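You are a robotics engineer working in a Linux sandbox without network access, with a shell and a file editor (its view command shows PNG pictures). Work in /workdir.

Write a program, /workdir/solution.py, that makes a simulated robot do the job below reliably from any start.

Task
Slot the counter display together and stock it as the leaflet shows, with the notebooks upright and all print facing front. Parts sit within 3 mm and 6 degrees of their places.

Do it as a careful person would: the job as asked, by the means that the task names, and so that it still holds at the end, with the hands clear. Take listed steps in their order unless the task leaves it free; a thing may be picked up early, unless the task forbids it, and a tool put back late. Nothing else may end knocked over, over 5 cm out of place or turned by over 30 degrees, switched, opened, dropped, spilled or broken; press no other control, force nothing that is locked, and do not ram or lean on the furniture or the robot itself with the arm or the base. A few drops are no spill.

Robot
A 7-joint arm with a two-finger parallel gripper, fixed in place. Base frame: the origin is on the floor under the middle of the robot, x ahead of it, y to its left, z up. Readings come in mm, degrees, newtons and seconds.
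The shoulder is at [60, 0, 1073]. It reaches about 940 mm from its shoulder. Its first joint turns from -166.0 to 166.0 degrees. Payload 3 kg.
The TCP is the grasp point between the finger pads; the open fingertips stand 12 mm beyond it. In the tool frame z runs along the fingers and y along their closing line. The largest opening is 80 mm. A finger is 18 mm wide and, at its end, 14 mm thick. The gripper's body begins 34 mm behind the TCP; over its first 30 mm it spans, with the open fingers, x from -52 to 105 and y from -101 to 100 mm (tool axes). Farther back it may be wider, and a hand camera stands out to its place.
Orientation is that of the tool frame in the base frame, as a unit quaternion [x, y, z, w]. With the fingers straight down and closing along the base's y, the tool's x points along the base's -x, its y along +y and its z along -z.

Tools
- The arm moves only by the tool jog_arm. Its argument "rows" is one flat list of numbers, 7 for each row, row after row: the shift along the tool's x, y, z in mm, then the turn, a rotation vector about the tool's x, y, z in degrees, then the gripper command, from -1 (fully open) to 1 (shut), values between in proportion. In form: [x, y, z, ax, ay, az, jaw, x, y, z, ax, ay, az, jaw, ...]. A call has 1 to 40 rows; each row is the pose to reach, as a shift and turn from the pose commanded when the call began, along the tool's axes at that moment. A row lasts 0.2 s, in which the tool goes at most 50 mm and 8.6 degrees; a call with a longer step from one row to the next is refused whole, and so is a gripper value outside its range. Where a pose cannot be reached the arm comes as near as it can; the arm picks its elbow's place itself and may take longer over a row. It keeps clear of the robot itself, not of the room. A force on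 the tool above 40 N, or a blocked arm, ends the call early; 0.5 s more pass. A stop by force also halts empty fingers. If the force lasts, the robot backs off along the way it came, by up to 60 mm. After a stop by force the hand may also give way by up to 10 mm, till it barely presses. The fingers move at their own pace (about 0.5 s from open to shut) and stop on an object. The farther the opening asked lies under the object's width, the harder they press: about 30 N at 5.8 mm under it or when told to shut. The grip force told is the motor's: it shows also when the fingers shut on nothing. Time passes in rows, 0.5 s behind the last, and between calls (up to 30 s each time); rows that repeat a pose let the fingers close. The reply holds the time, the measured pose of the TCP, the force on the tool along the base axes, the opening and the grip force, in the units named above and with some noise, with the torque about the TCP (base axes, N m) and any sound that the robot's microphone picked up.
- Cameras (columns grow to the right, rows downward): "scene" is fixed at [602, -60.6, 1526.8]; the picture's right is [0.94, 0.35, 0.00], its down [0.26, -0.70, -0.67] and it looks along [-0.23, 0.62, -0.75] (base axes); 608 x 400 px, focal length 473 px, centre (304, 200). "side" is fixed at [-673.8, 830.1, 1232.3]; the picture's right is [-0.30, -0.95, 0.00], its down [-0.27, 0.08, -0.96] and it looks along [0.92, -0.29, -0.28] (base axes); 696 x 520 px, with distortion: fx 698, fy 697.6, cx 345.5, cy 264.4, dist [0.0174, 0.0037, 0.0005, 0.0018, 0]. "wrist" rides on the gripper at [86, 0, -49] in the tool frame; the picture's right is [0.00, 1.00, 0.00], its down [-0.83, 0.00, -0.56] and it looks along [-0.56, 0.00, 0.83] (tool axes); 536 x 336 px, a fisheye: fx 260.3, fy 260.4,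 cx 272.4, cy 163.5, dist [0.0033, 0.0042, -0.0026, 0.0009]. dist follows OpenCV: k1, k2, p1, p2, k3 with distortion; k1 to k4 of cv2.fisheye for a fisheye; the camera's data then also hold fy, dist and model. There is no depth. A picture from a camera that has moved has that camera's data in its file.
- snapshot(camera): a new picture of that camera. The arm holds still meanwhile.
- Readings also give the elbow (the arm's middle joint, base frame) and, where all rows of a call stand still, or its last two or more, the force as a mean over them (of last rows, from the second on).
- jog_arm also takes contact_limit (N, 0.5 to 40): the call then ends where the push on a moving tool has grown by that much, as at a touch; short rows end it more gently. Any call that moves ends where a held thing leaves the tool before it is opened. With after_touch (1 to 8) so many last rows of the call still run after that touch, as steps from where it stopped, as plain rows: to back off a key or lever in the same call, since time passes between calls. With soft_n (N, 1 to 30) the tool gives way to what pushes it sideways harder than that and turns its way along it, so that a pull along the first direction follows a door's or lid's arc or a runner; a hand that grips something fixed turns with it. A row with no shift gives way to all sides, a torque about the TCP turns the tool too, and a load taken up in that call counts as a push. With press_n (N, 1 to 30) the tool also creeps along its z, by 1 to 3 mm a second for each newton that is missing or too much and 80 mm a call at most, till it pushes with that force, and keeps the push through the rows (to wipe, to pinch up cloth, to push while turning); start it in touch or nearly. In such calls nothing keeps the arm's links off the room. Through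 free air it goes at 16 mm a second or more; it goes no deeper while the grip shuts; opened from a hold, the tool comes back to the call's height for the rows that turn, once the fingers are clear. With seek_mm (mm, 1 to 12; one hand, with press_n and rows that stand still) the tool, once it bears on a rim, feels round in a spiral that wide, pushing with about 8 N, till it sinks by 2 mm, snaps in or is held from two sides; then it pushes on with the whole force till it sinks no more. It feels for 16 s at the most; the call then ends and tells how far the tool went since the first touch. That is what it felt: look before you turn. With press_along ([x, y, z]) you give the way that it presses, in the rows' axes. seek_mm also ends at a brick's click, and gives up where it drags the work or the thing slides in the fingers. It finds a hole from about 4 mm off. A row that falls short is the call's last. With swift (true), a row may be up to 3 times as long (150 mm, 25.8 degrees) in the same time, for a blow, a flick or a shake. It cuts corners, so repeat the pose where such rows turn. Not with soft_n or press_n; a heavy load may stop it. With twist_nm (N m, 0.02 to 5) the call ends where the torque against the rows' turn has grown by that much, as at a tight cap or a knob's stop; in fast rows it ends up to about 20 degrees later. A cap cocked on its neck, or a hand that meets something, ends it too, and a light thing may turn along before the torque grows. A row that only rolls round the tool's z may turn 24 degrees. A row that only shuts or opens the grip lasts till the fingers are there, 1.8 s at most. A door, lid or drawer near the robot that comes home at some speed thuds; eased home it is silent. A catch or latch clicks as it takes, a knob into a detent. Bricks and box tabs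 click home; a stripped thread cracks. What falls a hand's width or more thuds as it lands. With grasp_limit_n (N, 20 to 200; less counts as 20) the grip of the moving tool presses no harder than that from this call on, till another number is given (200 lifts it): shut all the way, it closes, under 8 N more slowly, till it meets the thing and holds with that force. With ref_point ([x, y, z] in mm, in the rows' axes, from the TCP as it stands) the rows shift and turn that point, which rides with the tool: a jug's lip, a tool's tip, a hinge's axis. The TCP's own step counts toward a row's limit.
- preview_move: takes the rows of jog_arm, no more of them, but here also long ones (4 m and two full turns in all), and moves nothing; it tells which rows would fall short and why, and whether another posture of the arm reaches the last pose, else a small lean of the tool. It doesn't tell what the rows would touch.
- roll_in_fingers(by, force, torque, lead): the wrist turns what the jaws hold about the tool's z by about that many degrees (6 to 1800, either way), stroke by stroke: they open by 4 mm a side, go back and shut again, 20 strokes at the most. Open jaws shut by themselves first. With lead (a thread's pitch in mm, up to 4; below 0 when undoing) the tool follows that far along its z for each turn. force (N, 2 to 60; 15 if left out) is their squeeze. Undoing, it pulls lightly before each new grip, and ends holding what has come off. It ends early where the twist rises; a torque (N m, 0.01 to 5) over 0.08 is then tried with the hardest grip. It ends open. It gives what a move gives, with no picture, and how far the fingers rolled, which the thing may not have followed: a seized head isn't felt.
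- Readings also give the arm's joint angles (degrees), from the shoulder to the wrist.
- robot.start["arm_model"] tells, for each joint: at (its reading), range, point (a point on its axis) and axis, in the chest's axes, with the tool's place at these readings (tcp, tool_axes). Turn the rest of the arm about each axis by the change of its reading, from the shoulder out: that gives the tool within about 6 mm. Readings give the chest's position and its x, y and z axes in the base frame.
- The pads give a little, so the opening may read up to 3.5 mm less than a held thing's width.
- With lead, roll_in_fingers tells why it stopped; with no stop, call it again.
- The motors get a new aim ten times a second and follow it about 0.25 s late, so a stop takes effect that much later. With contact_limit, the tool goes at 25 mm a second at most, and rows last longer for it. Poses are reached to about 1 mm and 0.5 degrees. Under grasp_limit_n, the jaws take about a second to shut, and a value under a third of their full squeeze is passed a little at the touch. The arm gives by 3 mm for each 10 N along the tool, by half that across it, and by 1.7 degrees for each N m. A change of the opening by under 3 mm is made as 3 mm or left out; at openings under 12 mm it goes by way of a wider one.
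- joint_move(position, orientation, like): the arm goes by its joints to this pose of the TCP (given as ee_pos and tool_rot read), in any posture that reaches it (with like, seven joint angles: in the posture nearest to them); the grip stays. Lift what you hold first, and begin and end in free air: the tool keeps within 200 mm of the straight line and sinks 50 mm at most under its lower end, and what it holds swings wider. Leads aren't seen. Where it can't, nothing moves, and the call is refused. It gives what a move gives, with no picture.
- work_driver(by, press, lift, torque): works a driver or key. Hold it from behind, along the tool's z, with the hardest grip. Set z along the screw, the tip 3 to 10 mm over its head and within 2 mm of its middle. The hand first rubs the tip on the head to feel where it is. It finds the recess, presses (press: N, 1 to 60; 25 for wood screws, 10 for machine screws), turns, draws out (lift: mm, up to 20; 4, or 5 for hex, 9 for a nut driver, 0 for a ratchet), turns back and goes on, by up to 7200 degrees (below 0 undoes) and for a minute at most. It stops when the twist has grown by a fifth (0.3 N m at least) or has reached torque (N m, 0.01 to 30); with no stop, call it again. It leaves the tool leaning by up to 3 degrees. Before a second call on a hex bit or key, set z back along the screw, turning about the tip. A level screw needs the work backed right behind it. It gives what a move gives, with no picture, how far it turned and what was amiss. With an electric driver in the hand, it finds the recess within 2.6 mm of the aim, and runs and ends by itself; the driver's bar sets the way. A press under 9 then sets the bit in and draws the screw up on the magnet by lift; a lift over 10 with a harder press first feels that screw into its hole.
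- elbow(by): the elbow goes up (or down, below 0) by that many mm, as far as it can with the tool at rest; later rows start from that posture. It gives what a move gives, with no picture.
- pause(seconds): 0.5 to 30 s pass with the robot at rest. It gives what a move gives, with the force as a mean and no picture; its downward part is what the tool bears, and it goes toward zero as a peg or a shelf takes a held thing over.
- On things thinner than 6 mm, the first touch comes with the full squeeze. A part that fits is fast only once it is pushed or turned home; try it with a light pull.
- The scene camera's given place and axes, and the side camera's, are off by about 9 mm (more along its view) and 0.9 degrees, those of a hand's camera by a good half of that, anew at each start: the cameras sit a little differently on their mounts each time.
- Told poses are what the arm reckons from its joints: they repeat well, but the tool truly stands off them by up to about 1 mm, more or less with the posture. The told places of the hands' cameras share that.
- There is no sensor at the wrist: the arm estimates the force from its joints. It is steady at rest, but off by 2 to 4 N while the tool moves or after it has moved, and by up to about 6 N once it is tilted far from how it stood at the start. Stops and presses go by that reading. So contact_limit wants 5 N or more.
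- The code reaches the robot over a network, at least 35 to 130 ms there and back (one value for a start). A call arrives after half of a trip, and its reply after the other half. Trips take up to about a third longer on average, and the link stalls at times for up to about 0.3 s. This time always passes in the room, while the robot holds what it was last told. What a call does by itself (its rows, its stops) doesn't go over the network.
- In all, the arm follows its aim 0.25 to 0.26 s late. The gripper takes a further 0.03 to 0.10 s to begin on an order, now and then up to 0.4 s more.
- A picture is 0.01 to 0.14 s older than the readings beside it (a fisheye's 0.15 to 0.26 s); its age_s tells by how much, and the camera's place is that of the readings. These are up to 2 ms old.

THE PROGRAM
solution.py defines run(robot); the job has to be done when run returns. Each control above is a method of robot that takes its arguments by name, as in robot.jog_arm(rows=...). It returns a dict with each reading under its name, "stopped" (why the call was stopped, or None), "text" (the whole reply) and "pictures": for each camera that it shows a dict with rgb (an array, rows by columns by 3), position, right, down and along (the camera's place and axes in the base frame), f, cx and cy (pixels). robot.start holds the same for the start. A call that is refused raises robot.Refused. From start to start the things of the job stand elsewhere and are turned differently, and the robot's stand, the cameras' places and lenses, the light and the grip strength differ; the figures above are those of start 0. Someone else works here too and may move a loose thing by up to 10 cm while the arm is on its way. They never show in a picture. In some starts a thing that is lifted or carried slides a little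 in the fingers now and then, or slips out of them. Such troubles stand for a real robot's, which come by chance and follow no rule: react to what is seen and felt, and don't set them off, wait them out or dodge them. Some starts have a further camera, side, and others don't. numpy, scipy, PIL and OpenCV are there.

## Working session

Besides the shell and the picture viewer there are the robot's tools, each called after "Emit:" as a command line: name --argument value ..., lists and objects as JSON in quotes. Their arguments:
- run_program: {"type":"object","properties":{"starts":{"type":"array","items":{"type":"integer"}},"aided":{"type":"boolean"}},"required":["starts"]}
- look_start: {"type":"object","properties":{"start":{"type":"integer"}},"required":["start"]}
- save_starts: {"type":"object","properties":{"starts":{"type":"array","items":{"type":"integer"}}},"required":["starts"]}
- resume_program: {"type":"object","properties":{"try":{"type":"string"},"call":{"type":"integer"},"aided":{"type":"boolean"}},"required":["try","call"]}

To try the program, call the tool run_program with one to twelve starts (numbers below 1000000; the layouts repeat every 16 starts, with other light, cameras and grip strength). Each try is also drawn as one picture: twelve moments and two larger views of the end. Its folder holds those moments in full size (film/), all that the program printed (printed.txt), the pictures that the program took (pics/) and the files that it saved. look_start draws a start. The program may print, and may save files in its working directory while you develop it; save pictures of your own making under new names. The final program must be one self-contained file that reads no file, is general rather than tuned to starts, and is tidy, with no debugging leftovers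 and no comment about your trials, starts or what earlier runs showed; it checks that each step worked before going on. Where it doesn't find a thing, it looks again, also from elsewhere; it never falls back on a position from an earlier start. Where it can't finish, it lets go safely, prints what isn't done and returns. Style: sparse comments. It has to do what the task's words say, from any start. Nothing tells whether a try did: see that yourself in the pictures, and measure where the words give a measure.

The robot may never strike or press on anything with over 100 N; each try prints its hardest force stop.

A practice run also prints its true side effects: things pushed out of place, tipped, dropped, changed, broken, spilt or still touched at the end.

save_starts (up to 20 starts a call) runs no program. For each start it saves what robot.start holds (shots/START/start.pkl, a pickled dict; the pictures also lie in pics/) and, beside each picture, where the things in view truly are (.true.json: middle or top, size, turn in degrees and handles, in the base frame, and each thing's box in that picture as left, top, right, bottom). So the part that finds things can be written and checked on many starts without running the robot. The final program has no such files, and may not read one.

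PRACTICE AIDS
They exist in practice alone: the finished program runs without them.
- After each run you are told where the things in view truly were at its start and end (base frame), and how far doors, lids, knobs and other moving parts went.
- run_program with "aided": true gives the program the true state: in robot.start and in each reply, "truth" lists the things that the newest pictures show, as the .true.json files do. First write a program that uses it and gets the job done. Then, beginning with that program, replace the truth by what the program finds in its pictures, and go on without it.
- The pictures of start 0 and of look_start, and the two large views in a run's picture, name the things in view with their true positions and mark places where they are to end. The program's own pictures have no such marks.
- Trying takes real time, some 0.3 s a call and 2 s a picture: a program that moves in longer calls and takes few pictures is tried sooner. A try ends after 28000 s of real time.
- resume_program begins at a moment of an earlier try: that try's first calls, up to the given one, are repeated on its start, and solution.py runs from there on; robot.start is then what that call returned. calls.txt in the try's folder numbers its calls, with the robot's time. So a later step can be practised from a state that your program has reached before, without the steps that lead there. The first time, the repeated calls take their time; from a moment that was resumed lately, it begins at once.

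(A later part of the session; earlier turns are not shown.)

View /workdir/tmp/m_scene0.png

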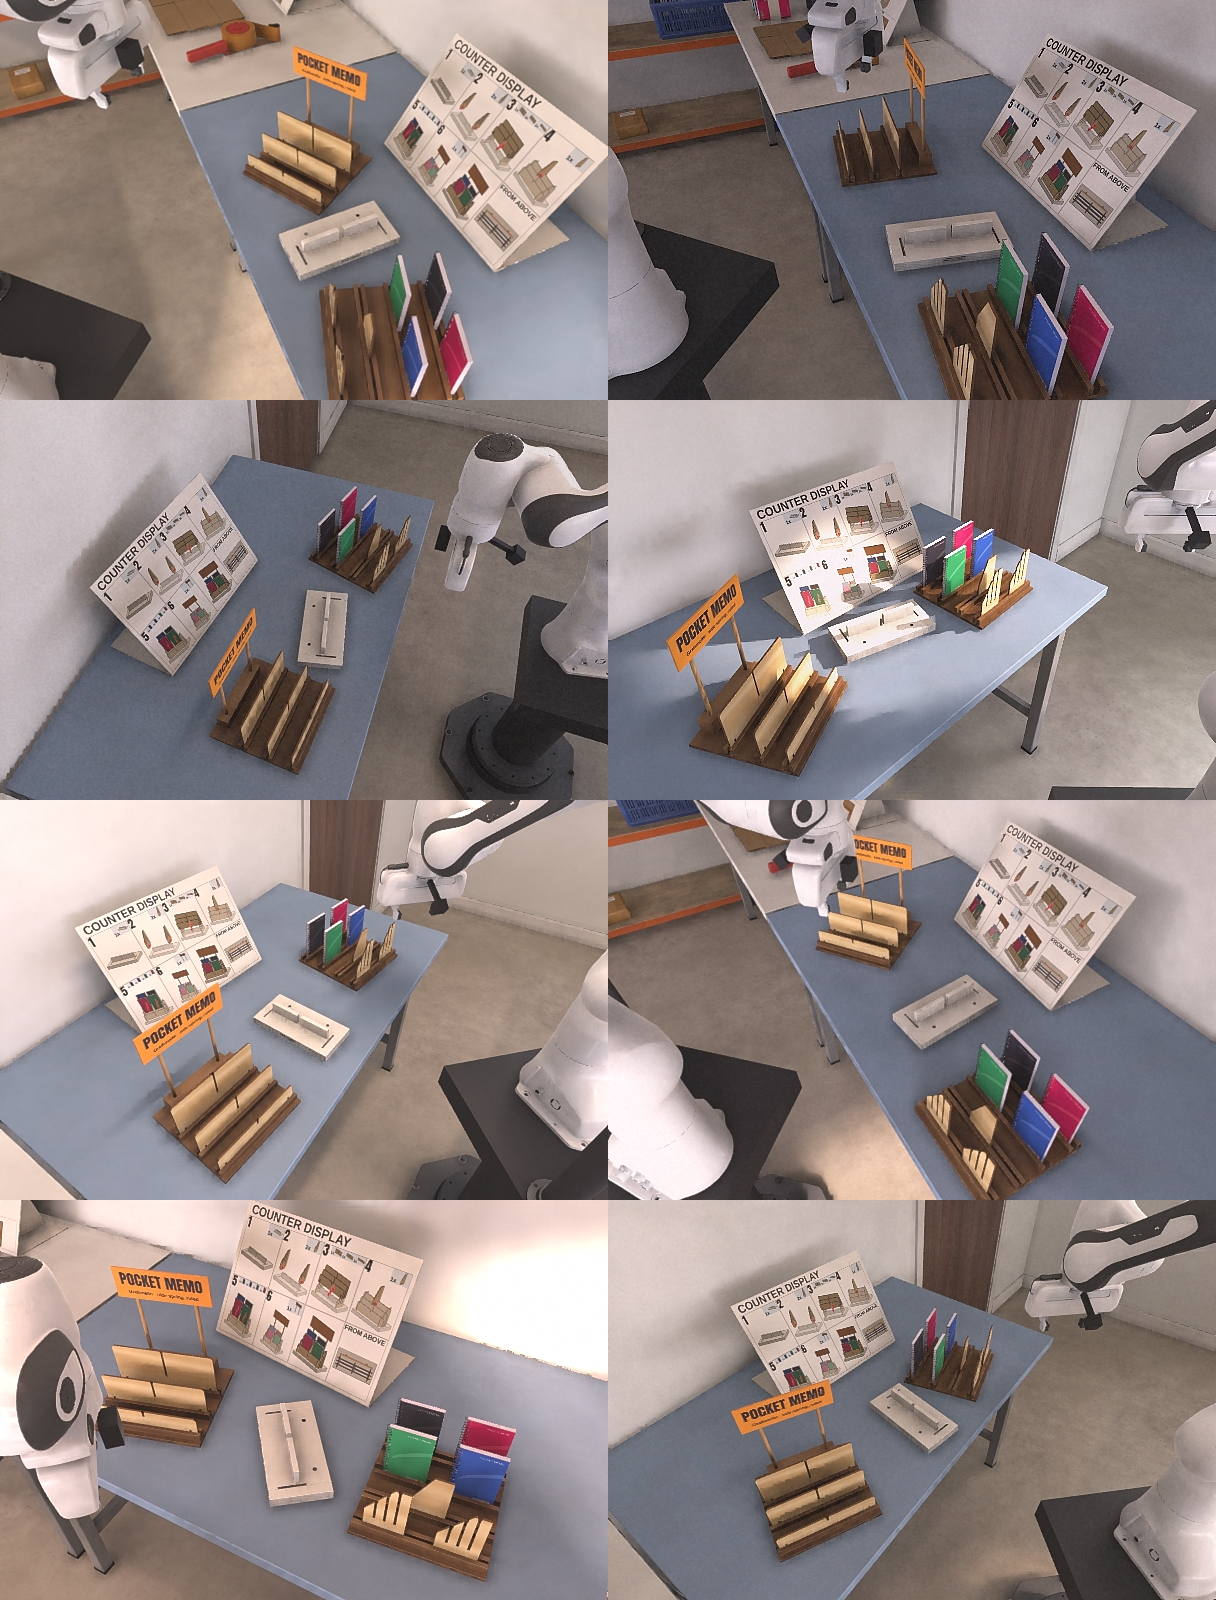

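View /workdir/tmp/m_scene1.png

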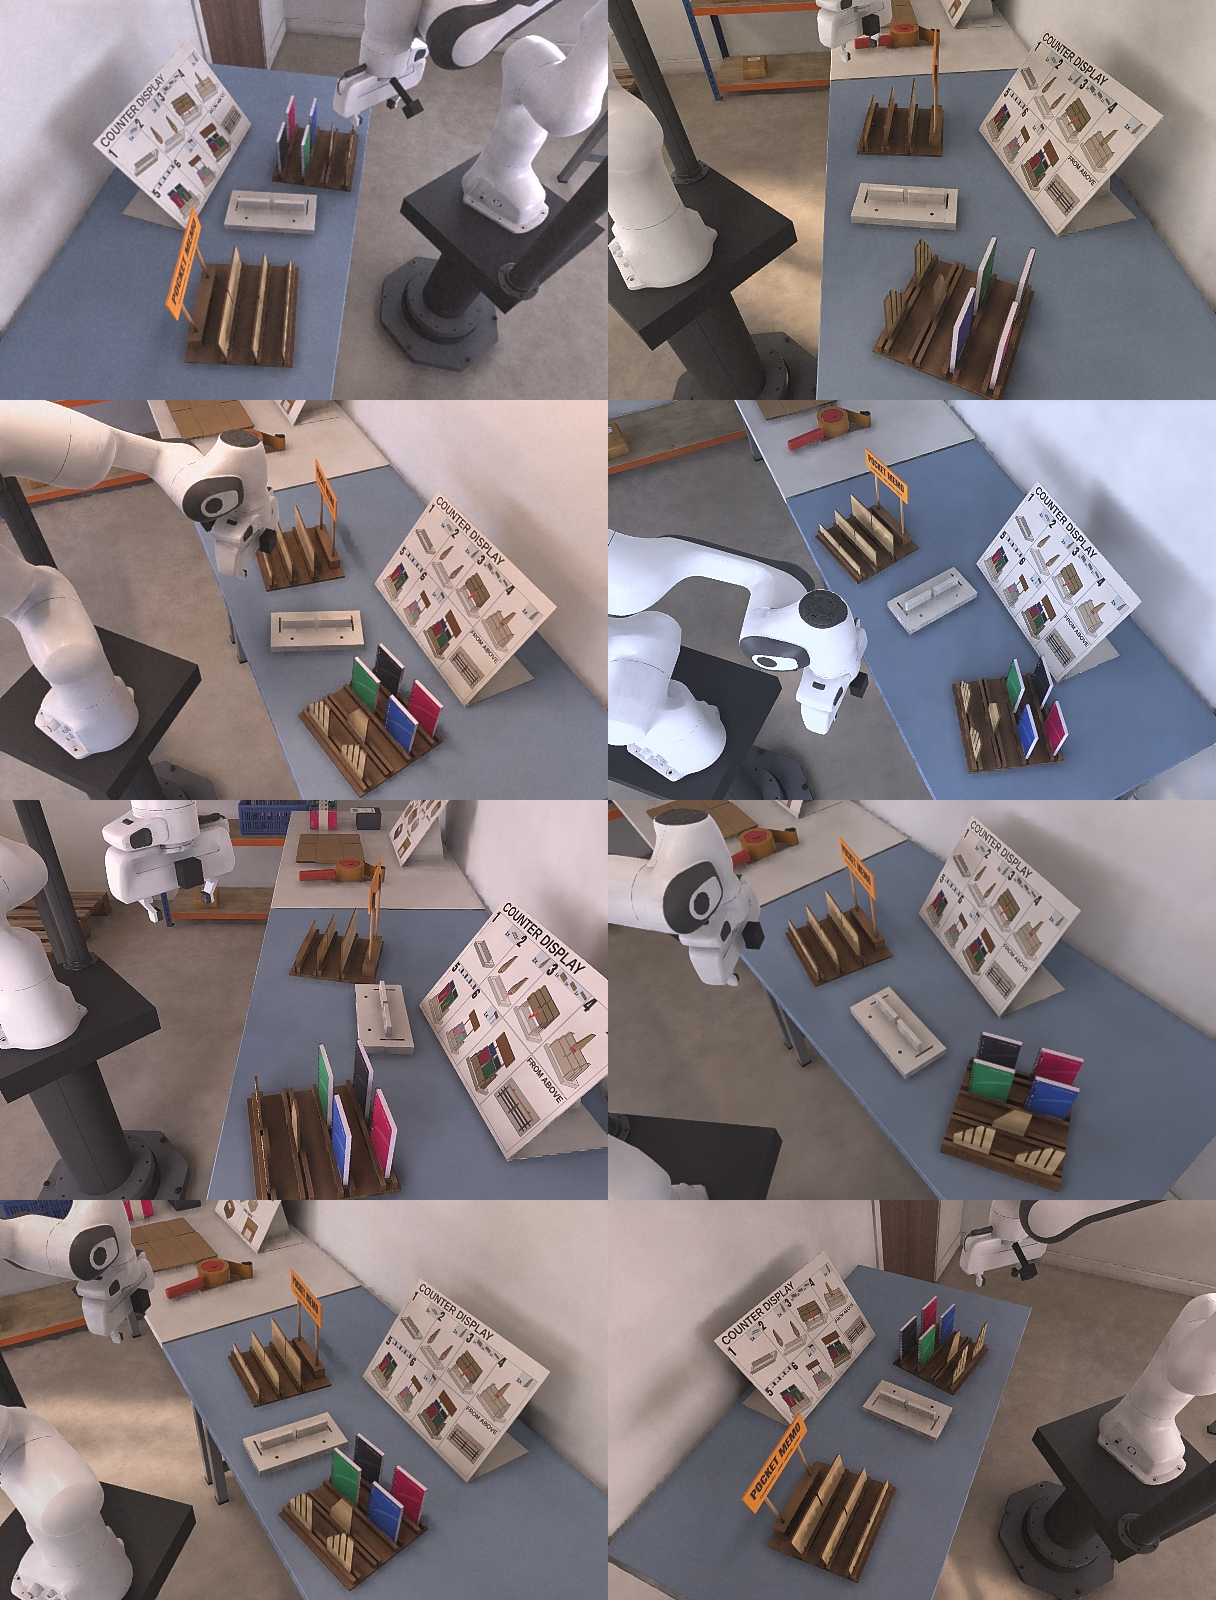

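Emit:
look_start --start 6

```text
t: 0.0
ee_pos: [134.7, 396.6, 995.3]
tool_rot: [0.0, 1.0, 0.0, 0.0]
wrist_force: [0.0, 0.0, 0.0]
ft_torque: [0.0, 0.0, 0.0]
opening: 80.0
grasp_force: 0.1
joint angles: [77.8, -18.9, 1.5, 151.0, 0.6, 47.9, 78.8]
elbow: [52.9, -24.1, 1398.9]
chest position: [0.2, -0.1, 1073.1]
chest axes: [[1.0, 0.0004, 0.0], [-0.0004, 1.0, 0.0], [0.0, 0.0, 1.0]]
pictures: runs/002_start6/pics/000_scene.png, runs/002_start6/pics/000_wrist.png, runs/002_start6/pics/000_side.png
```

View /workdir/runs/002_start6/pics/000_scene.png

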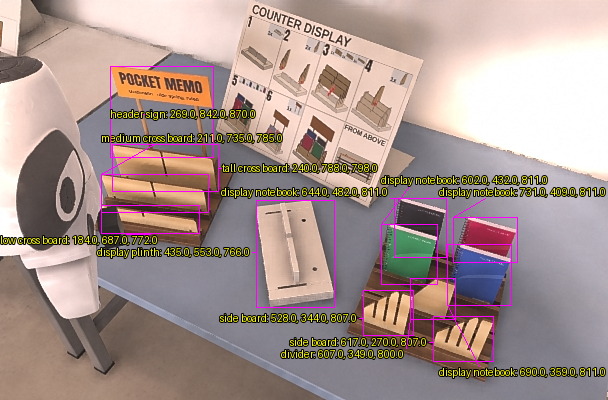

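```bash
cd /workdir; cat > tmp/geo.py <<'E'
import pickle,numpy as np,cv2,json
def ray(p,u,v):
    d=p['along']+(u-p['cx'])/p['f']*p['right']+(v-p['cy'])/p['f']*p['down']
    return d
def hit(p,u,v,z):
    d=ray(p,u,v); return p['position']+d*(z-p['position'][2])/d[2]
if __name__=='__main__':
    d=pickle.load(open('shots/6/start.pkl','rb')); p=d['pictures']['scene']
    print(hit(p,375,207,740),hit(p,215,148,740),hit(p,413,158,740))
    for z in (950,980,1000,1030):print(z,hit(p,424,57,z),hit(p,252,-3,z))
    cv2.imwrite('tmp/a.png',cv2.resize(p['rgb'][:220,200:440,::-1],None,fx=5,fy=5,interpolation=cv2.INTER_CUBIC))
E
python3 tmp/geo.py
```

```text
[638.55753098 618.10129039 740.        ] [366.67085409 894.84391524 740.        ] [775.56593581 732.96992568 740.        ]
950 [796.81566889 795.51718023 950.        ] [ 528.8790054 1160.8365897  950.       ]
980 [769.81070166 750.39686973 980.        ] [ 515.7855991  1096.74850093  980.        ]
1000 [ 751.80739017  720.31666273 1000.        ] [ 507.05666156 1054.02310842 1000.        ]
1030 [ 724.80242294  675.19635223 1030.        ] [ 493.96325526  989.93501965 1030.        ]
```

View /workdir/tmp/a.png

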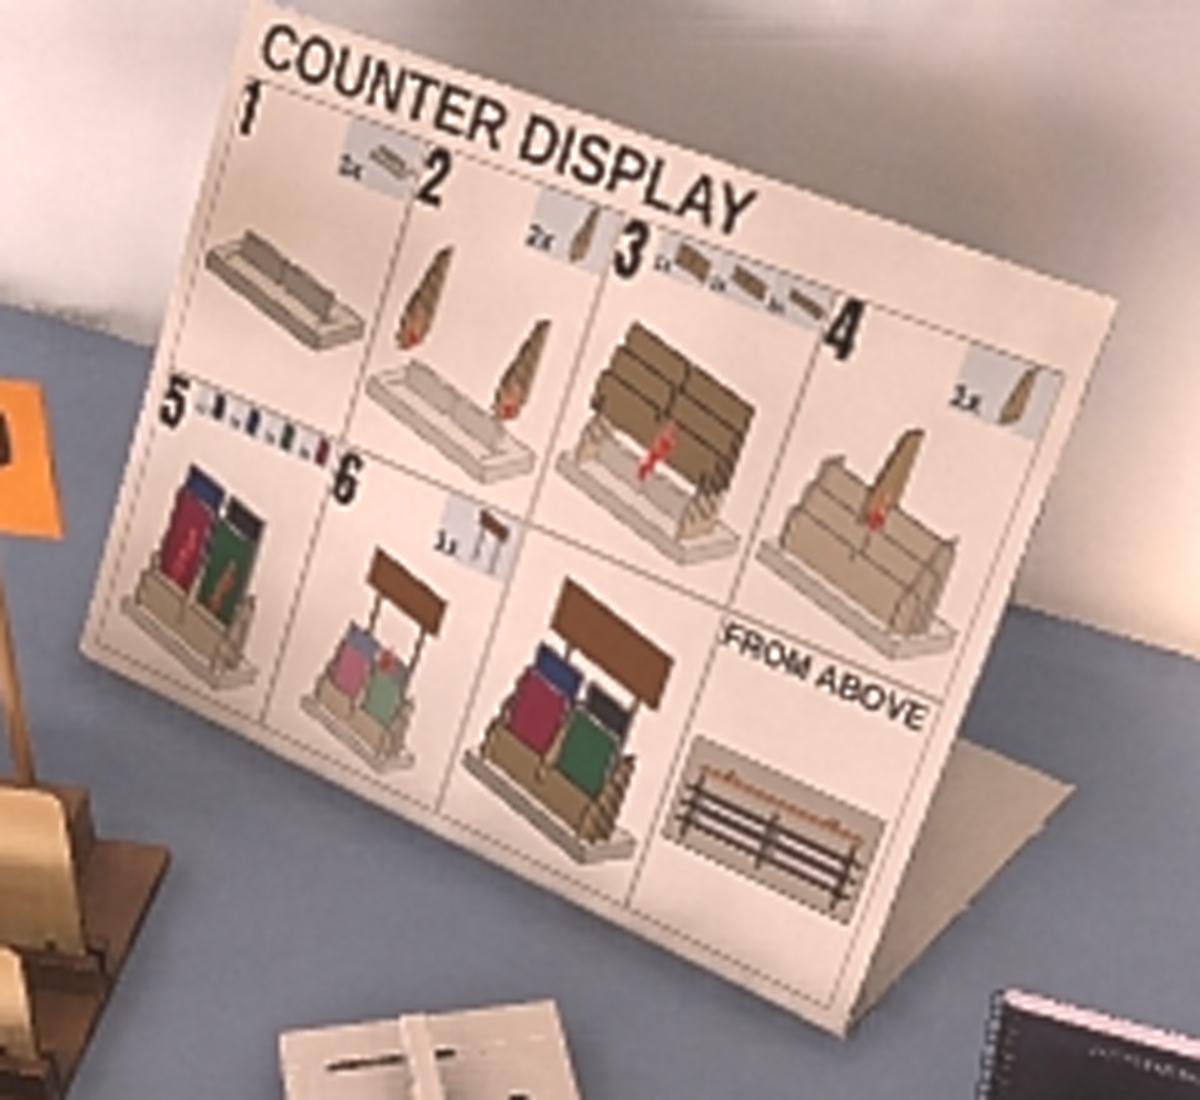

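```bash
cd /workdir; cat > tmp/b.py <<'E'
import pickle,numpy as np,cv2
c={0:(450,160),1:(435,160),2:(190,225),3:(240,180),4:(165,190),5:(405,135),6:(300,140),7:(210,145),8:(205,175),9:(425,160),10:(425,215),11:(415,205),12:(465,255),13:(365,140),14:(415,205),15:(195,180)}
t=[]
for s in range(16):
    im=pickle.load(open(f'shots/{s}/start.pkl','rb'))['pictures']['scene']['rgb']
    x,y=c[s]
    t.append(cv2.resize(im[y-50:y+50,x-60:x+60,::-1],None,fx=3,fy=3,interpolation=cv2.INTER_CUBIC))
cv2.imwrite('tmp/a.png',np.vstack([np.hstack(t[i*4:i*4+4]) for i in range(4)]))
E
python3 tmp/b.py
```

```text
(no output)
```

View /workdir/tmp/a.png

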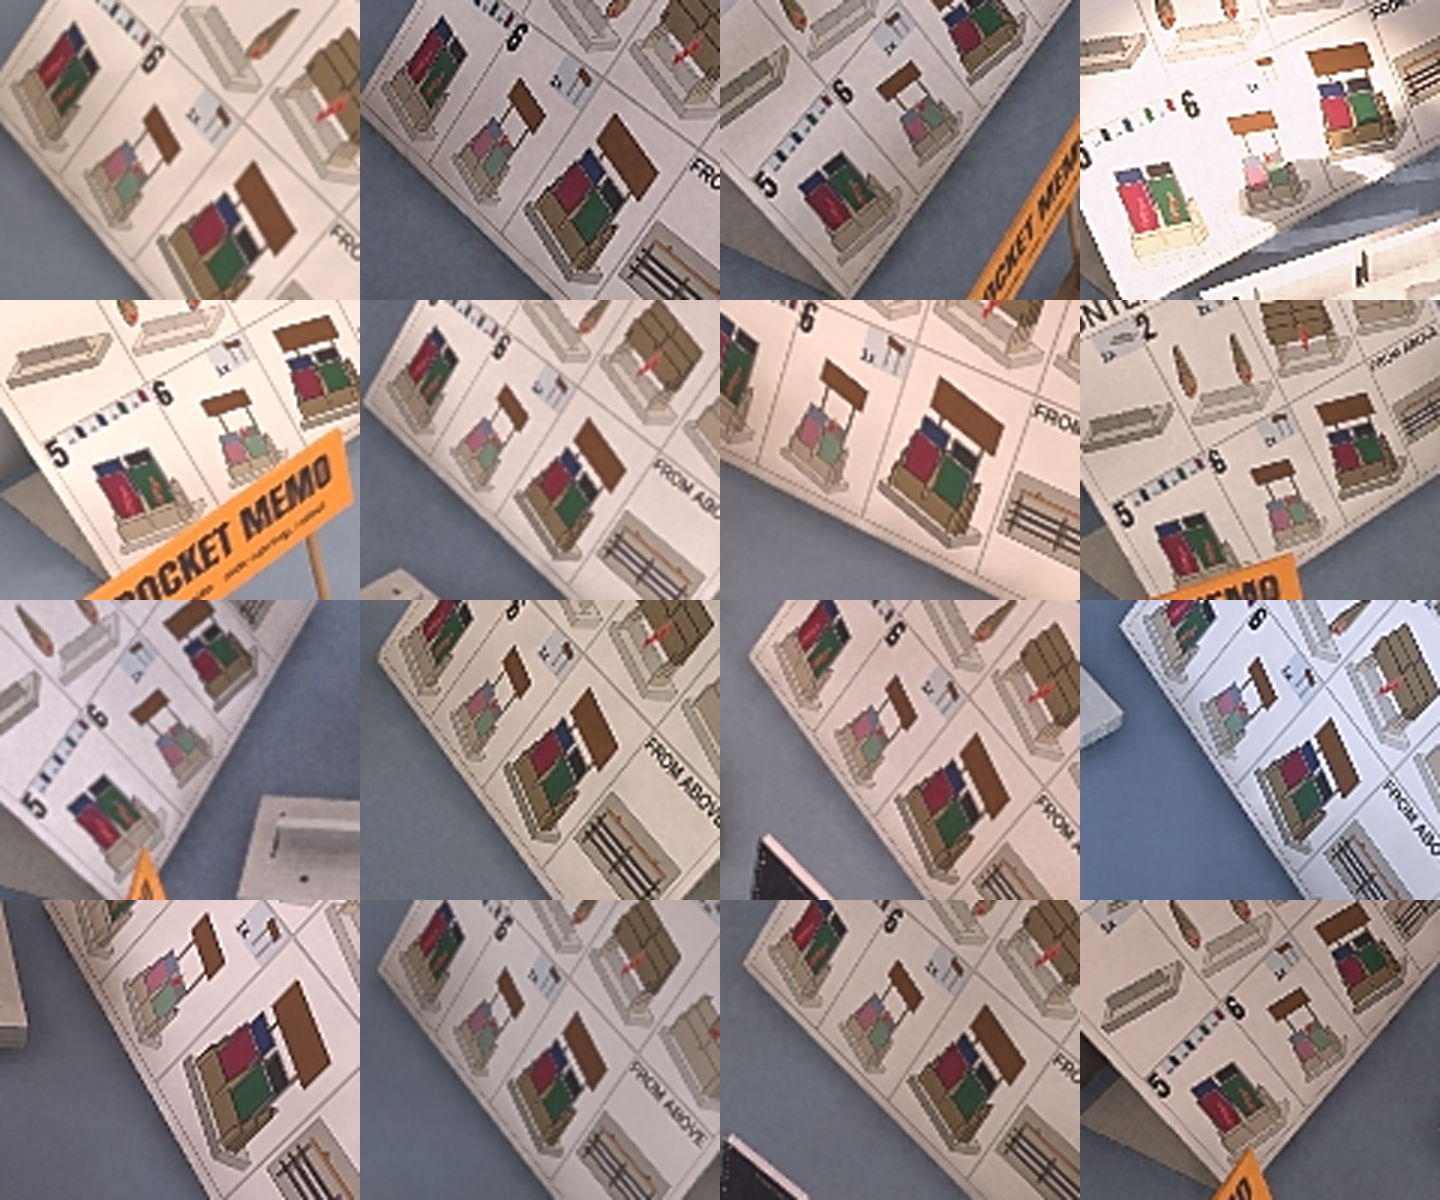

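```bash
cd /workdir; cat > tmp/base.py <<'E'
import numpy as np, cv2, pickle
from scipy.spatial.transform import Rotation as Rot

def rz(a):
    a=np.radians(a); c,s=np.cos(a),np.sin(a)
    return np.array([[c,-s,0],[s,c,0],[0,0,1.]])
def ry(a):
    a=np.radians(a); c,s=np.cos(a),np.sin(a)
    return np.array([[c,0,s],[0,1.,0],[-s,0,c]])
def rx(a):
    a=np.radians(a); c,s=np.cos(a),np.sin(a)
    return np.array([[1.,0,0],[0,c,-s],[0,s,c]])
DOWN=np.diag([-1.,1,-1])
def tool(yaw,pitch=0): 
    return rz(yaw)@ry(-pitch)@DOWN
class Arm:
    def __init__(s,robot):
        s.r=robot; s.last=robot.start; s.jaw=-1.; s.log=[]
        s.p=np.array(s.last['ee_pos'],float); s.R=Rot.from_quat(s.last['tool_rot']).as_matrix()
    def pose(s):
        return np.array(s.last['ee_pos'],float),Rot.from_quat(s.last['tool_rot']).as_matrix()
    def go(s,p,R=None,jaw=None,v=45,w=8,hold=1,**kw):
        p=np.array(p,float); R=s.R if R is None else R
        if jaw is not None: s.jaw=jaw
        d=s.R.T@(p-s.p); a=np.degrees(Rot.from_matrix(s.R.T@R).as_rotvec())
        n=int(max(1,np.ceil(np.linalg.norm(d)/v),np.ceil(np.linalg.norm(a)/w)))
        rows=[]
        for i in list(range(1,n+1))+[n]*hold:
            rows+=list(d*i/n)+list(a*i/n)+[s.jaw]
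        s.last=s.r.jog_arm(rows=[float(x) for x in rows],**kw)
        if s.last['stopped']:
            print('STOP',s.last['text']); s.p,s.R=s.pose()
        else: s.p,s.R=p,R
        return s.last
    def snap(s,cam='wrist',tag=''):
        r=s.r.snapshot(camera=cam)
        s.log.append(dict(tag=tag,cam=cam,pic=r['pictures'][cam],p=r.get('ee_pos',s.last['ee_pos']),q=r.get('tool_rot',s.last['tool_rot']),cp=s.p,cR=s.R,j=r.get('joint angles'),truth=r.get('truth'),opening=r.get('opening')))
        return r
    def view(s,target,dist,yaw,pitch,tag=''):
        R=tool(yaw,pitch)
        along=R@np.array([-0.56,0,0.83]); along/=np.linalg.norm(along)
        p=np.array(target)-dist*along-R@np.array([86,0,-49.])
        s.go(p,R); m,Rm=s.pose()
        print(tag,'cmd',np.round(p,1),'err',np.round(m-p,2),np.round(np.degrees(Rot.from_matrix(R.T@Rm).as_rotvec()),2),s.last['joint angles'],s.last['wrist_force'],list(s.last['pictures']))
        return s.snap(tag=tag)
    def save(s): pickle.dump(s.log,open('log.pkl','wb'))
E
cat tmp/base.py > solution.py; cat >> solution.py <<'E'
def run(robot):
    a=Arm(robot)
    r=a.go(a.p+[0,0,80]); print(r['text']); print(r.keys())
    bl=np.array([366.7,894.8,740]); br=np.array([638.6,618.1,740]); up=np.array([137,139,235.])
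    c=bl+(br-bl)*.5+up*.5
    r=a.view(c,330,45,16,'leaf'); print(r['text']); print(r.keys())
    for fx,fy in [(.3,.72),(.72,.72),(.85,.3),(.6,.3),(.25,.3)]:
        a.view(bl+(br-bl)*fx+up*fy,175,45,16,'leaf')
    a.go([450,560,1050],tool(45))
    P=np.array([435,553,760])
    a.view(P,260,83,-25,'plinth')
    a.view(P,200,83,-25,'plinth')
    a.view(P,220,-7,0,'plinth')
    a.view(P,200,-7,-25,'plinth')
    a.view(P,220,173,0,'plinth')
    a.go([450,560,1050],tool(80))
    a.save()
E
```

```text
(no output)
```

Emit:
run_program --starts '[6]' --aided true

```text
start 6: the program ran to its end; ended at 33 s after 25 calls; force stops 0; side effects: none; picture: runs/003_start6/film.png
truly, at the start (base frame, mm): display plinth middle [435.0, 553.0, 766.0], turned -97.0 degrees; side board middle [528.0, 344.0, 807.0], turned -40.0 degrees; side board middle [617.0, 270.0, 807.0], turned -40.0 degrees; low cross board middle [184.0, 687.0, 772.0], turned -29.0 degrees; medium cross board middle [211.0, 735.0, 785.0], turned -29.0 degrees; tall cross board middle [240.0, 788.0, 798.0], turned -29.0 degrees; divider middle [607.0, 349.0, 800.0], turned -40.0 degrees; display notebook middle [731.0, 409.0, 811.0], turned -40.0 degrees; display notebook middle [602.0, 432.0, 811.0], turned -40.0 degrees; display notebook middle [690.0, 359.0, 811.0], turned -40.0 degrees; display notebook middle [644.0, 482.0, 811.0], turned -40.0 degrees; header sign middle [269.0, 842.0, 870.0], turned -29.0 degrees
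truly, at the end (base frame, mm): display plinth middle [435.0, 553.0, 766.0], turned -97.0 degrees; side board middle [528.0, 344.0, 807.0], turned -40.0 degrees; side board middle [617.0, 270.0, 807.0], turned -40.0 degrees; low cross board middle [184.0, 687.0, 772.0], turned -29.0 degrees; medium cross board middle [211.0, 735.0, 785.0], turned -29.0 degrees; tall cross board middle [240.0, 788.0, 798.0], turned -29.0 degrees; divider middle [607.0, 349.0, 800.0], turned -40.0 degrees; display notebook middle [731.0, 409.0, 811.0], turned -40.0 degrees; display notebook middle [602.0, 432.0, 811.0], turned -40.0 degrees; display notebook middle [690.0, 359.0, 811.0], turned -40.0 degrees; display notebook middle [644.0, 482.0, 811.0], turned -40.0 degrees; header sign middle [269.0, 842.0, 870.0], turned -29.0 degrees; book holder middle [630.0, 376.0, 752.0], turned -40.0 degrees
t: 1.2
ee_pos: [135.3, 396.3, 1074.8]
tool_rot: [0.0, 1.0, 0.0, 0.0]
wrist_force: [0.6, 0.4, 0.4]
ft_torque: [-0.15, 0.22, -0.01]
opening: 80.0
grasp_force: 0.2
joint angles: [76.7, -25.4, 2.4, 144.1, 1.1, 61.3, 78.3]
elbow: [43.0, -59.0, 1394.1]
joints allow a turn about the tool's z of: [60.0, -330.0]
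chest position: [0.2, -0.1, 1073.1]
chest axes: [[1.0, 0.0, 0.0], [0.0, 1.0, 0.0], [0.0, 0.0, 1.0]]
dict_keys(['stopped', 'text', 't', 'ee_pos', 'tool_rot', 'wrist_force', 'ft_torque', 'opening', 'grasp_force', 'joint angles', 'elbow', "joints allow a turn about the tool's z of", 'chest position', 'chest axes', 'truth', 'pictures'])
leaf cmd [ 460.4  715.2 1046.2] err [ 0.42 -0.08 -0.29] [ 0.02 -0.04 -0.15] [63.3, 47.0, -3.0, 56.0, -2.7, 61.7, 17.3] [-0.1, 0.3, 0.0] []
taken
dict_keys(['stopped', 'text', 'taken', 'truth', 'pictures'])
leaf cmd [520.1 885.1 998.3] err [ -50.71 -145.97   41.23] [ 0.07 -0.14 -0.16] [62.9, 64.0, -3.1, 26.7, -2.0, 74.0, 17.1] [-0.1, 0.1, 0.8] []
leaf cmd [634.3 768.9 998.3] err [ -51.61 -146.06   41.73] [ 0.02 -0.04 -0.15] [51.9, 44.3, -2.7, 61.9, 0.4, 57.9, 4.9] [-0.6, 0.6, -0.1] []
leaf cmd [612.1 674.5 899.6] err [ -51.72 -146.31   40.93] [ 0.02 -0.04 -0.15] [48.5, 32.1, -2.2, 97.6, 1.1, 34.3, 0.9] [0.2, -0.9, 1.1] []
leaf cmd [544.1 743.7 899.6] err [ -51.44 -145.68   41.43] [ 0.02 -0.04 -0.15] [58.0, 33.9, -4.2, 94.5, -0.8, 35.8, 10.3] [-0.5, 0.4, 0.9] []
leaf cmd [449.  840.5 899.6] err [ -51.18 -145.73   41.33] [ 0.02 -0.04 -0.15] [68.1, 40.5, -4.2, 83.0, -4.3, 41.6, 23.0] [0.8, -0.4, 1.5] []
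plinth cmd [437.  569.4 936. ] err [ -51.51 -145.9    41.56] [-0.17 -0.2  -0.15] [61.0, 16.4, -5.2, 108.7, -9.7, 77.4, -23.4] [-0.3, 1.6, 0.4] []
plinth cmd [438.2 578.7 876.8] err [ -51.16 -146.13   40.42] [-0.19 -0.19 -0.07] [60.4, 22.5, -4.4, 109.3, -9.7, 71.0, -22.0] [0.5, 1.0, 0.0] []
plinth cmd [398.2 557.5 893.4] err [ -51.13 -146.11   40.73] [-0.11  0.12 -0.12] [63.9, 4.0, -8.8, 136.1, 1.2, 40.0, 61.1] [0.1, 1.2, 0.5] []
plinth cmd [460.7 549.8 876.8] err [ -50.93 -145.94   41.62] [-0.01  0.24 -0.3 ] [55.4, 18.5, -12.7, 116.6, 25.5, 64.9, 34.5] [-0.5, -0.4, 1.0] []
plinth cmd [471.8 548.5 893.4] err [ -50.97 -146.39   41.23] [ 0.23 -0.01 -0.23] [40.4, 9.5, 7.7, 128.5, -1.7, 41.8, -123.9] [-0.6, 0.3, 1.1] []
```

```bash
cd /workdir; ls runs/003_start6 runs/003_start6/pics; cat runs/003_start6/calls.txt | cut -c1-250 | head -30; cat > tmp/show.py <<'E'
import sys,pickle,numpy as np,cv2
log=pickle.load(open(sys.argv[1]+'/log.pkl','rb'))
sc=float(sys.argv[2]); cols=int(sys.argv[3]); idx=[int(x) for x in sys.argv[4:]] or range(len(log))
t=[]
for i in idx:
    im=log[i]['pic']['rgb'][...,::-1]
    if im.shape[:2]!=(336,536): im=cv2.resize(im,(536,336))
    im=cv2.resize(im,None,fx=sc,fy=sc,interpolation=cv2.INTER_CUBIC)
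    cv2.putText(im,f"{i} {log[i]['tag']}",(5,18),0,.55,(0,255,255),1); t.append(im)
while len(t)%cols: t.append(t[0]*0)
cv2.imwrite('tmp/a.png',np.vstack([np.hstack(t[i:i+cols]) for i in range(0,len(t),cols)]))
E
python3 tmp/show.py runs/003_start6 1 3
```

```text
runs/003_start6:
calls.txt
film
film.png
log.pkl
pics
printed.txt
solution.py

runs/003_start6/pics:
000_scene.json
000_scene.png
000_side.json
000_side.png
000_wrist.json
000_wrist.png
003_wrist.json
003_wrist.png
006_wrist.json
006_wrist.png
008_wrist.json
008_wrist.png
010_wrist.json
010_wrist.png
013_wrist.json
013_wrist.png
015_wrist.json
015_wrist.png
019_wrist.json
019_wrist.png
021_wrist.json
021_wrist.png
023_wrist.json
023_wrist.png
026_wrist.json
026_wrist.png
029_wrist.json
029_wrist.png
1 1.2 s jog_arm
2 4.2 s jog_arm
3 4.3 s snapshot
4 5.4 s jog_arm
5 5.5 s snapshot
6 7.5 s jog_arm
7 7.6 s snapshot
8 9.4 s jog_arm
9 9.5 s snapshot
10 11.1 s jog_arm
11 11.2 s snapshot
12 12.8 s jog_arm
13 12.9 s snapshot
14 15.3 s jog_arm
15 17.4 s jog_arm
16 17.5 s snapshot
17 18.7 s jog_arm
18 18.8 s snapshot
19 22.0 s jog_arm
20 22.1 s snapshot
21 23.7 s jog_arm
22 23.8 s snapshot
23 29.2 s jog_arm
24 29.3 s snapshot
25 32.5 s jog_arm
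```

View /workdir/tmp/a.png

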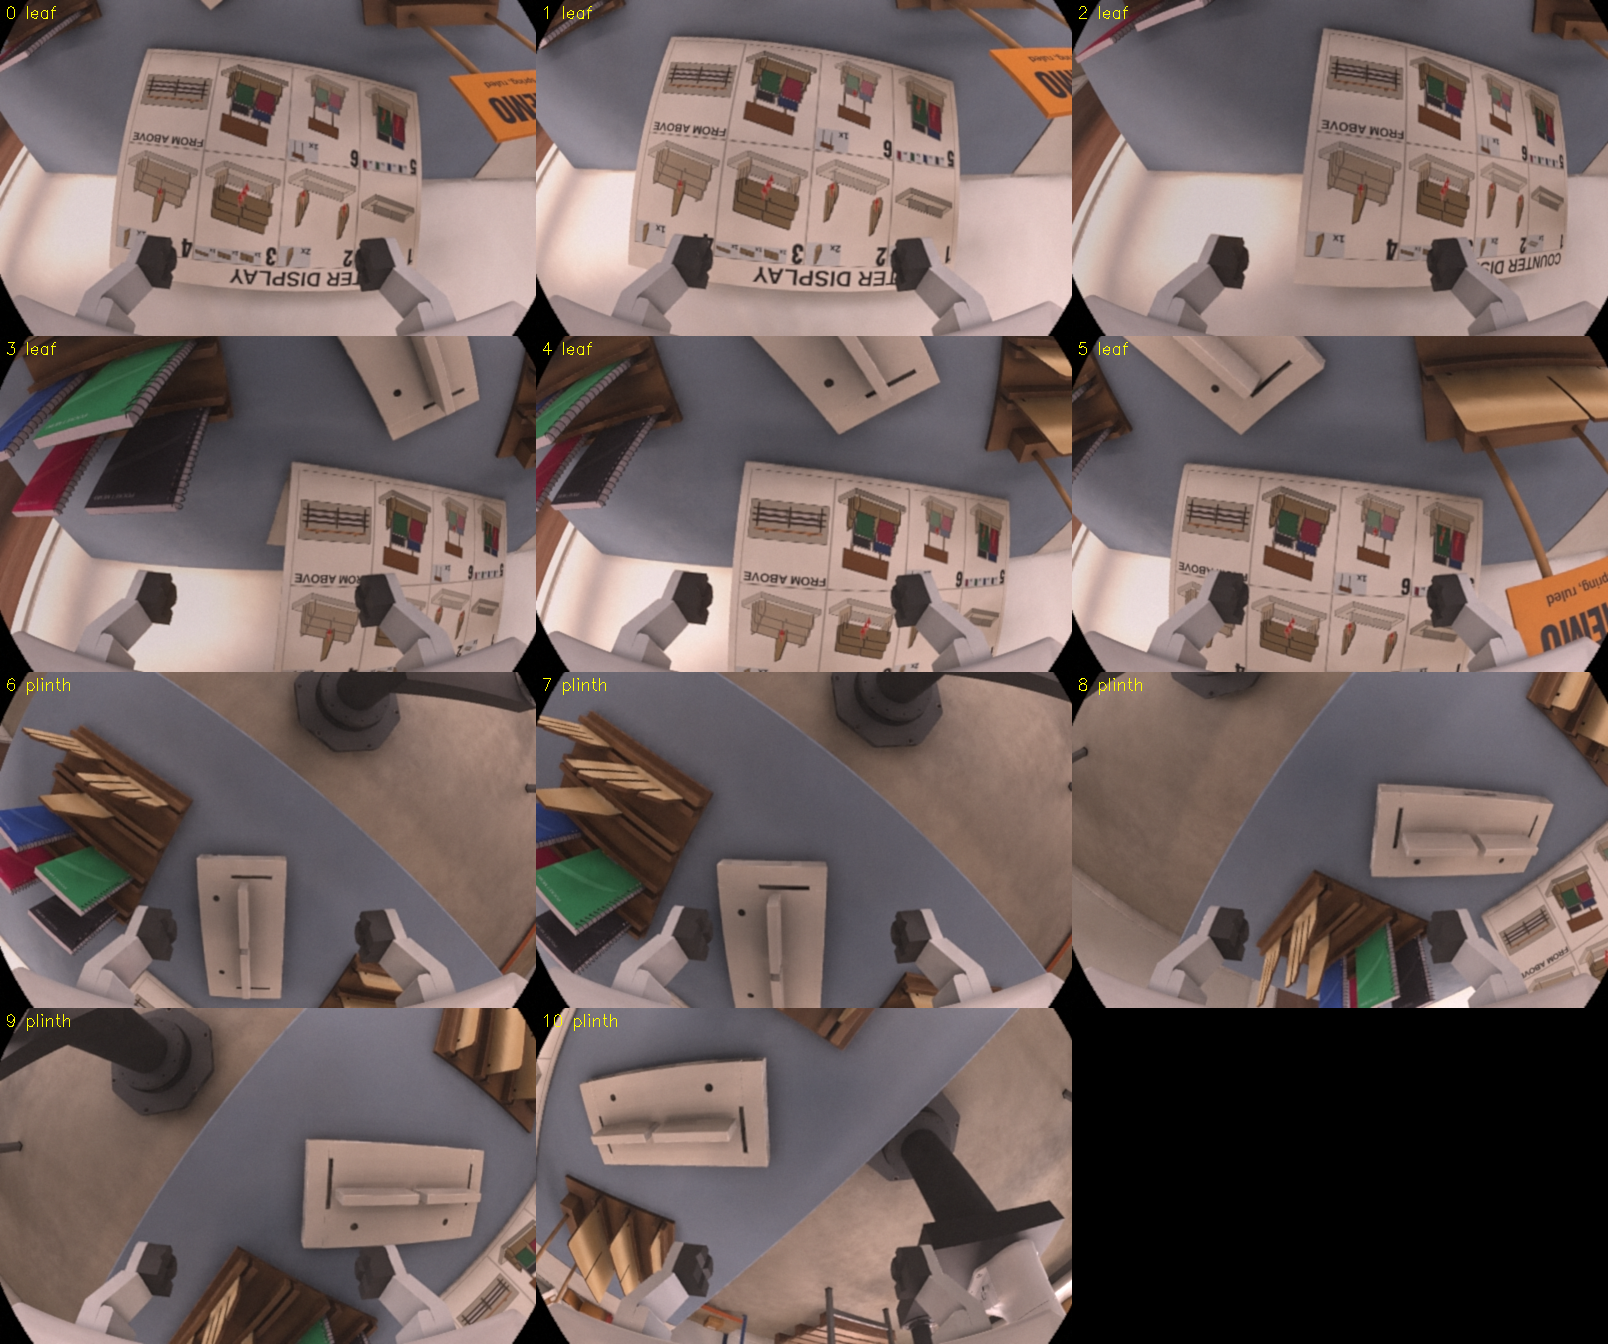

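```bash
cd /workdir; python3 - <<'E'
import sys; sys.path.insert(0,'tmp')
from geo import *
d=pickle.load(open('shots/14/start.pkl','rb')); p=d['pictures']['scene']
print(hit(p,467,267,740),hit(p,372,165,740),hit(p,517,245,740))
for z in (950,980,1000):print(z,hit(p,546,172,z),hit(p,420,79,z))
d=pickle.load(open('shots/9/start.pkl','rb')); p=d['pictures']['scene']
print(hit(p,449,235,740),hit(p,371,138,740),hit(p,526,217,740))
for z in (950,980,1000):print(z,hit(p,555,115,z),hit(p,432,30,z))
E
python3 - <<'E'
s=open('/workdir/tmp/base.py').read()
s=s.replace("if s.last['stopped']:","if s.last['stopped'] or np.linalg.norm(s.pose()[0]-p)>4:")
open('/workdir/tmp/base.py','w').write(s)
E
```

```text
[710.79910814 472.34044012 740.        ] [427.19094829 760.2308098  740.        ] [816.78566093 575.87727924 740.        ]
950 [821.26046863 597.75880829 950.        ] [508.34911752 889.12267136 950.        ]
980 [812.49510244 558.36645356 980.        ] [511.92414904 838.23969497 980.        ]
1000 [ 806.65152498  532.10488373 1000.        ] [ 514.30750338  804.31771071 1000.        ]
[613.6231306 559.6229655 740.       ] [278.69630262 772.07269885 740.        ] [723.12349552 721.0862736  740.        ]
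950 [687.41947481 805.30050929 950.        ] [ 268.75128255 1072.12507867  950.        ]
980 [694.48357031 745.75807432 980.        ] [301.35950205 996.30292622 980.        ]
1000 [ 699.1929673   706.06311766 1000.        ] [ 323.09831504  945.75482459 1000.        ]
```

```bash
cd /workdir; cat tmp/base.py > solution.py; cat >> solution.py <<'E'
def run(robot):
    a=Arm(robot)
    bl=np.array([427.,760,740]); br=np.array([711.,472,740]); up=np.array([100,95,235.])
    a.go([350,450,1080],tool(45))
    for fx,fy in [(.3,.68),(.72,.68),(.85,.27),(.62,.27),(.25,.27)]:
        a.view(bl+(br-bl)*fx+up*fy,150,45,22,'leaf')
    a.go([400,500,1000],tool(45))
    P=np.array([322,447,760])
    a.view(P,220,41,-30,'plinth')
    a.view(P,170,41,-30,'plinth')
    a.view(P+rz(-139)@[85,0,0],130,41,-10,'plinth')
    a.view(P+rz(-139)@[-85,0,0],140,41,-10,'plinth')
    a.view(P,170,131,-30,'plinth')
    a.view(P,170,131,10,'plinth')
    a.view(P,170,-49,-30,'plinth')
    a.view(P,190,-49,0,'plinth')
    a.go([400,300,1000],tool(56))
    B=np.array([503,276,740.]); Rb=rz(-34)
    a.view(B+Rb@[-58,-90,70],150,56,20,'side')
    a.view(B+Rb@[58,-90,70],150,56,20,'side')
    a.view(B+Rb@[0,-35,80],170,56,10,'div')
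    a.view(B+Rb@[0,0,60],280,56,0,'bh')
    a.view(B+Rb@[0,0,60],260,56,-30,'bh')
    a.view(B+Rb@[0,0,60],260,-34,-10,'bh')
    a.view(B+Rb@[-58,-90,100],150,-34,0,'side')
    a.view(B+Rb@[-57,24,120],150,-34,0,'book')
    a.go([300,450,1050],tool(40))
    B=np.array([192,698,740.]); Rb=rz(-50)
    a.view(B+Rb@[0,-90,35],170,40,15,'low')
    a.view(B+Rb@[-70,-90,35],150,40,15,'low')
    a.view(B+Rb@[0,-35,60],190,40,5,'med')
    a.view(B+Rb@[0,0,100],300,40,10,'board')
    a.view(B+Rb@[0,87,200],200,40,25,'hdr')
    a.go([200,600,1100],tool(40))
    a.view(B+Rb@[0,0,100],320,40,-25,'board')
    a.view(B+Rb@[0,0,100],320,130,0,'board')
    a.save()
E
```

```text
(no output)
```

Emit:
run_program --starts '[14]' --aided true

```text
start 14: the program ran to its end; ended at 70 s after 61 calls; force stops 0; side effects: none; picture: runs/004_start14/film.png
truly, at the start (base frame, mm): display plinth middle [322.0, 447.0, 766.0], turned -139.0 degrees; side board middle [404.0, 233.0, 807.0], turned -34.0 degrees; side board middle [500.0, 168.0, 807.0], turned -34.0 degrees; low cross board middle [124.0, 641.0, 772.0], turned -50.0 degrees; medium cross board middle [166.0, 676.0, 785.0], turned -50.0 degrees; tall cross board middle [212.0, 715.0, 798.0], turned -50.0 degrees; divider middle [482.0, 246.0, 800.0], turned -34.0 degrees; display notebook middle [600.0, 318.0, 811.0], turned -34.0 degrees; display notebook middle [469.0, 328.0, 811.0], turned -34.0 degrees; display notebook middle [563.0, 264.0, 811.0], turned -34.0 degrees; display notebook middle [505.0, 382.0, 811.0], turned -34.0 degrees; header sign middle [259.0, 755.0, 870.0], turned -50.0 degrees
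truly, at the end (base frame, mm): display plinth middle [322.0, 447.0, 766.0], turned -139.0 degrees; side board middle [404.0, 233.0, 807.0], turned -34.0 degrees; side board middle [500.0, 168.0, 807.0], turned -34.0 degrees; low cross board middle [124.0, 641.0, 772.0], turned -50.0 degrees; medium cross board middle [166.0, 676.0, 785.0], turned -50.0 degrees; tall cross board middle [212.0, 715.0, 798.0], turned -50.0 degrees; divider middle [483.0, 246.0, 800.0], turned -34.0 degrees; display notebook middle [600.0, 317.0, 811.0], turned -34.0 degrees; display notebook middle [469.0, 327.0, 811.0], turned -34.0 degrees; display notebook middle [563.0, 264.0, 811.0], turned -34.0 degrees; display notebook middle [505.0, 381.0, 811.0], turned -34.0 degrees; header sign middle [259.0, 755.0, 870.0], turned -50.0 degrees; board holder middle [192.0, 699.0, 760.0], turned -50.0 degrees; leaflet middle [639.0, 666.0, 873.0], turned -44.0 degrees
ide cmd [487.5 149.2 881.5] err [ 0.65 -0.23  0.48] [ 0.05 -0.03 -0.21] [95.1, 10.8, -71.3, 149.7, 67.3, 21.9, -93.0] [-1.0, 1.5, 0.6] []
div cmd [469.5 226.3 909. ] err [-0.1  -0.04 -0.25] [ 0.19  0.36 -0.03] [118.5, 21.0, -86.0, 145.7, 49.4, 32.9, -63.8] [-0.6, 1.1, -2.3] []
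bh cmd [463.5 217.5 983.1] err [-0.12 -0.07  0.79] [ 0.26  0.01 -0.05] [131.9, 31.3, -105.2, 140.0, 37.3, 55.2, -55.1] [0.0, -0.5, -1.0] []
bh cmd [520.8 302.4 973.9] err [-0.29 -0.07 -0.13] [-0.14  0.12  0.02] [89.6, 45.0, -66.9, 97.7, 23.7, 90.5, -41.3] [-0.6, 0.0, 0.4] []
bh cmd [478.5 292.6 974.3] err [0.04 0.25 0.38] [0.09 0.17 0.22] [113.5, 47.7, -91.5, 124.9, 57.7, 77.3, 28.2] [0.1, 0.5, -0.6] []
side cmd [406.3 232.6 915.3] err [ 0.17 -0.04 -0.04] [-0.11  0.03 -0.03] [131.6, 54.8, -95.2, 146.9, 65.3, 63.8, 22.9] [0.1, -0.6, -0.8] []
book cmd [470.9 326.6 935.3] err [ 0.39 -0.19  0.36] [0.03 0.11 0.08] [117.9, 55.1, -87.1, 126.4, 62.1, 68.3, 32.0] [-0.5, 1.2, -1.1] []
low cmd [ 98.1 619.2 861.4] err [-0.11 -0.52 -0.54] [ 0.01 -0.17 -0.02] [121.1, 31.2, -32.9, 119.5, 10.2, 24.6, 44.6] [-0.2, 1.4, -1.1] []
low cmd [ 64.7 682.5 848.3] err [-0.08 -0.64 -0.42] [ 0.03 -0.16  0.13] [119.5, 41.2, -30.5, 103.9, 13.3, 31.3, 46.3] [-0.2, 0.2, -0.6] []
med cmd [142.5 656.4 906.3] err [ 0.42 -0.55 -0.22] [-0.23 -0.08 -0.16] [108.5, 31.9, -27.7, 104.4, 15.6, 44.0, 33.9] [0.1, 1.2, -0.8] []
board cmd [ 103.7  623.9 1022.5] err [ 0.07  0.06 -0.35] [-0.06  0.09 -0.03] [121.0, 15.3, -35.6, 111.4, 2.1, 49.1, 45.6] [-0.5, 1.2, -0.5] []
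hdr cmd [ 202.9  707.1 1034.9] err [ 0.32  0.27 -0.02] [ 0.1  -0.03 -0.16] [114.0, 28.6, -38.2, 98.3, 1.0, 39.5, 41.6] [-0.4, 0.6, 0.0] []
STOP t: 66.2
ee_pos: [197.5, 691.4, 1078.2]
tool_rot: [-0.337, 0.922, -0.065, -0.178]
wrist_force: [-0.5, 1.2, -0.5]
ft_torque: [-0.02, -0.33, 0.14]
opening: 79.9
grasp_force: 0.0
joint angles: [81.6, 56.7, -22.7, 29.6, 30.8, 114.2, 33.4]
elbow: [136.1, 298.0, 1182.8]
out of reach, approached as far as the arm can: row 4 (row 4: the arm is stretched; short by 12.0 mm and 3.0 degrees)
joints allow a turn about the tool's z of: [80.0, -240.0]
chest position: [0.1, 0.0, 1072.9]
chest axes: [[1.0, 0.0, -0.0001], [0.0, 1.0, 0.0], [0.0001, 0.0, 1.0]]
board cmd [ 197.5  702.6 1075.3] err [  0.04 -11.19   2.9 ] [ 0.06 -3.15 -0.14] [81.6, 56.7, -22.7, 29.6, 30.8, 114.2, 33.4] [-0.5, 1.2, -0.5] []
board cmd [ 251.8  626.8 1056.3] err [-0.36 -0.88 -0.37] [-0.41 -0.06  0.16] [94.7, 21.3, -25.4, 94.2, 9.9, 67.1, -63.1] [-0.2, -0.2, -0.3] []
```

```bash
cd /workdir; sed -i 's/im=log\[i\]\[.pic.\]\[.rgb.\]\[...,::-1\]/im=log[i]["pic"]["rgb"][...,::-1]; im=im[::-1,::-1] if log[i]["cam"]=="wrist" else im/' tmp/show.py; python3 tmp/show.py runs/004_start14 1.6 2 0 1 2 4
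```

```text
(no output)
```

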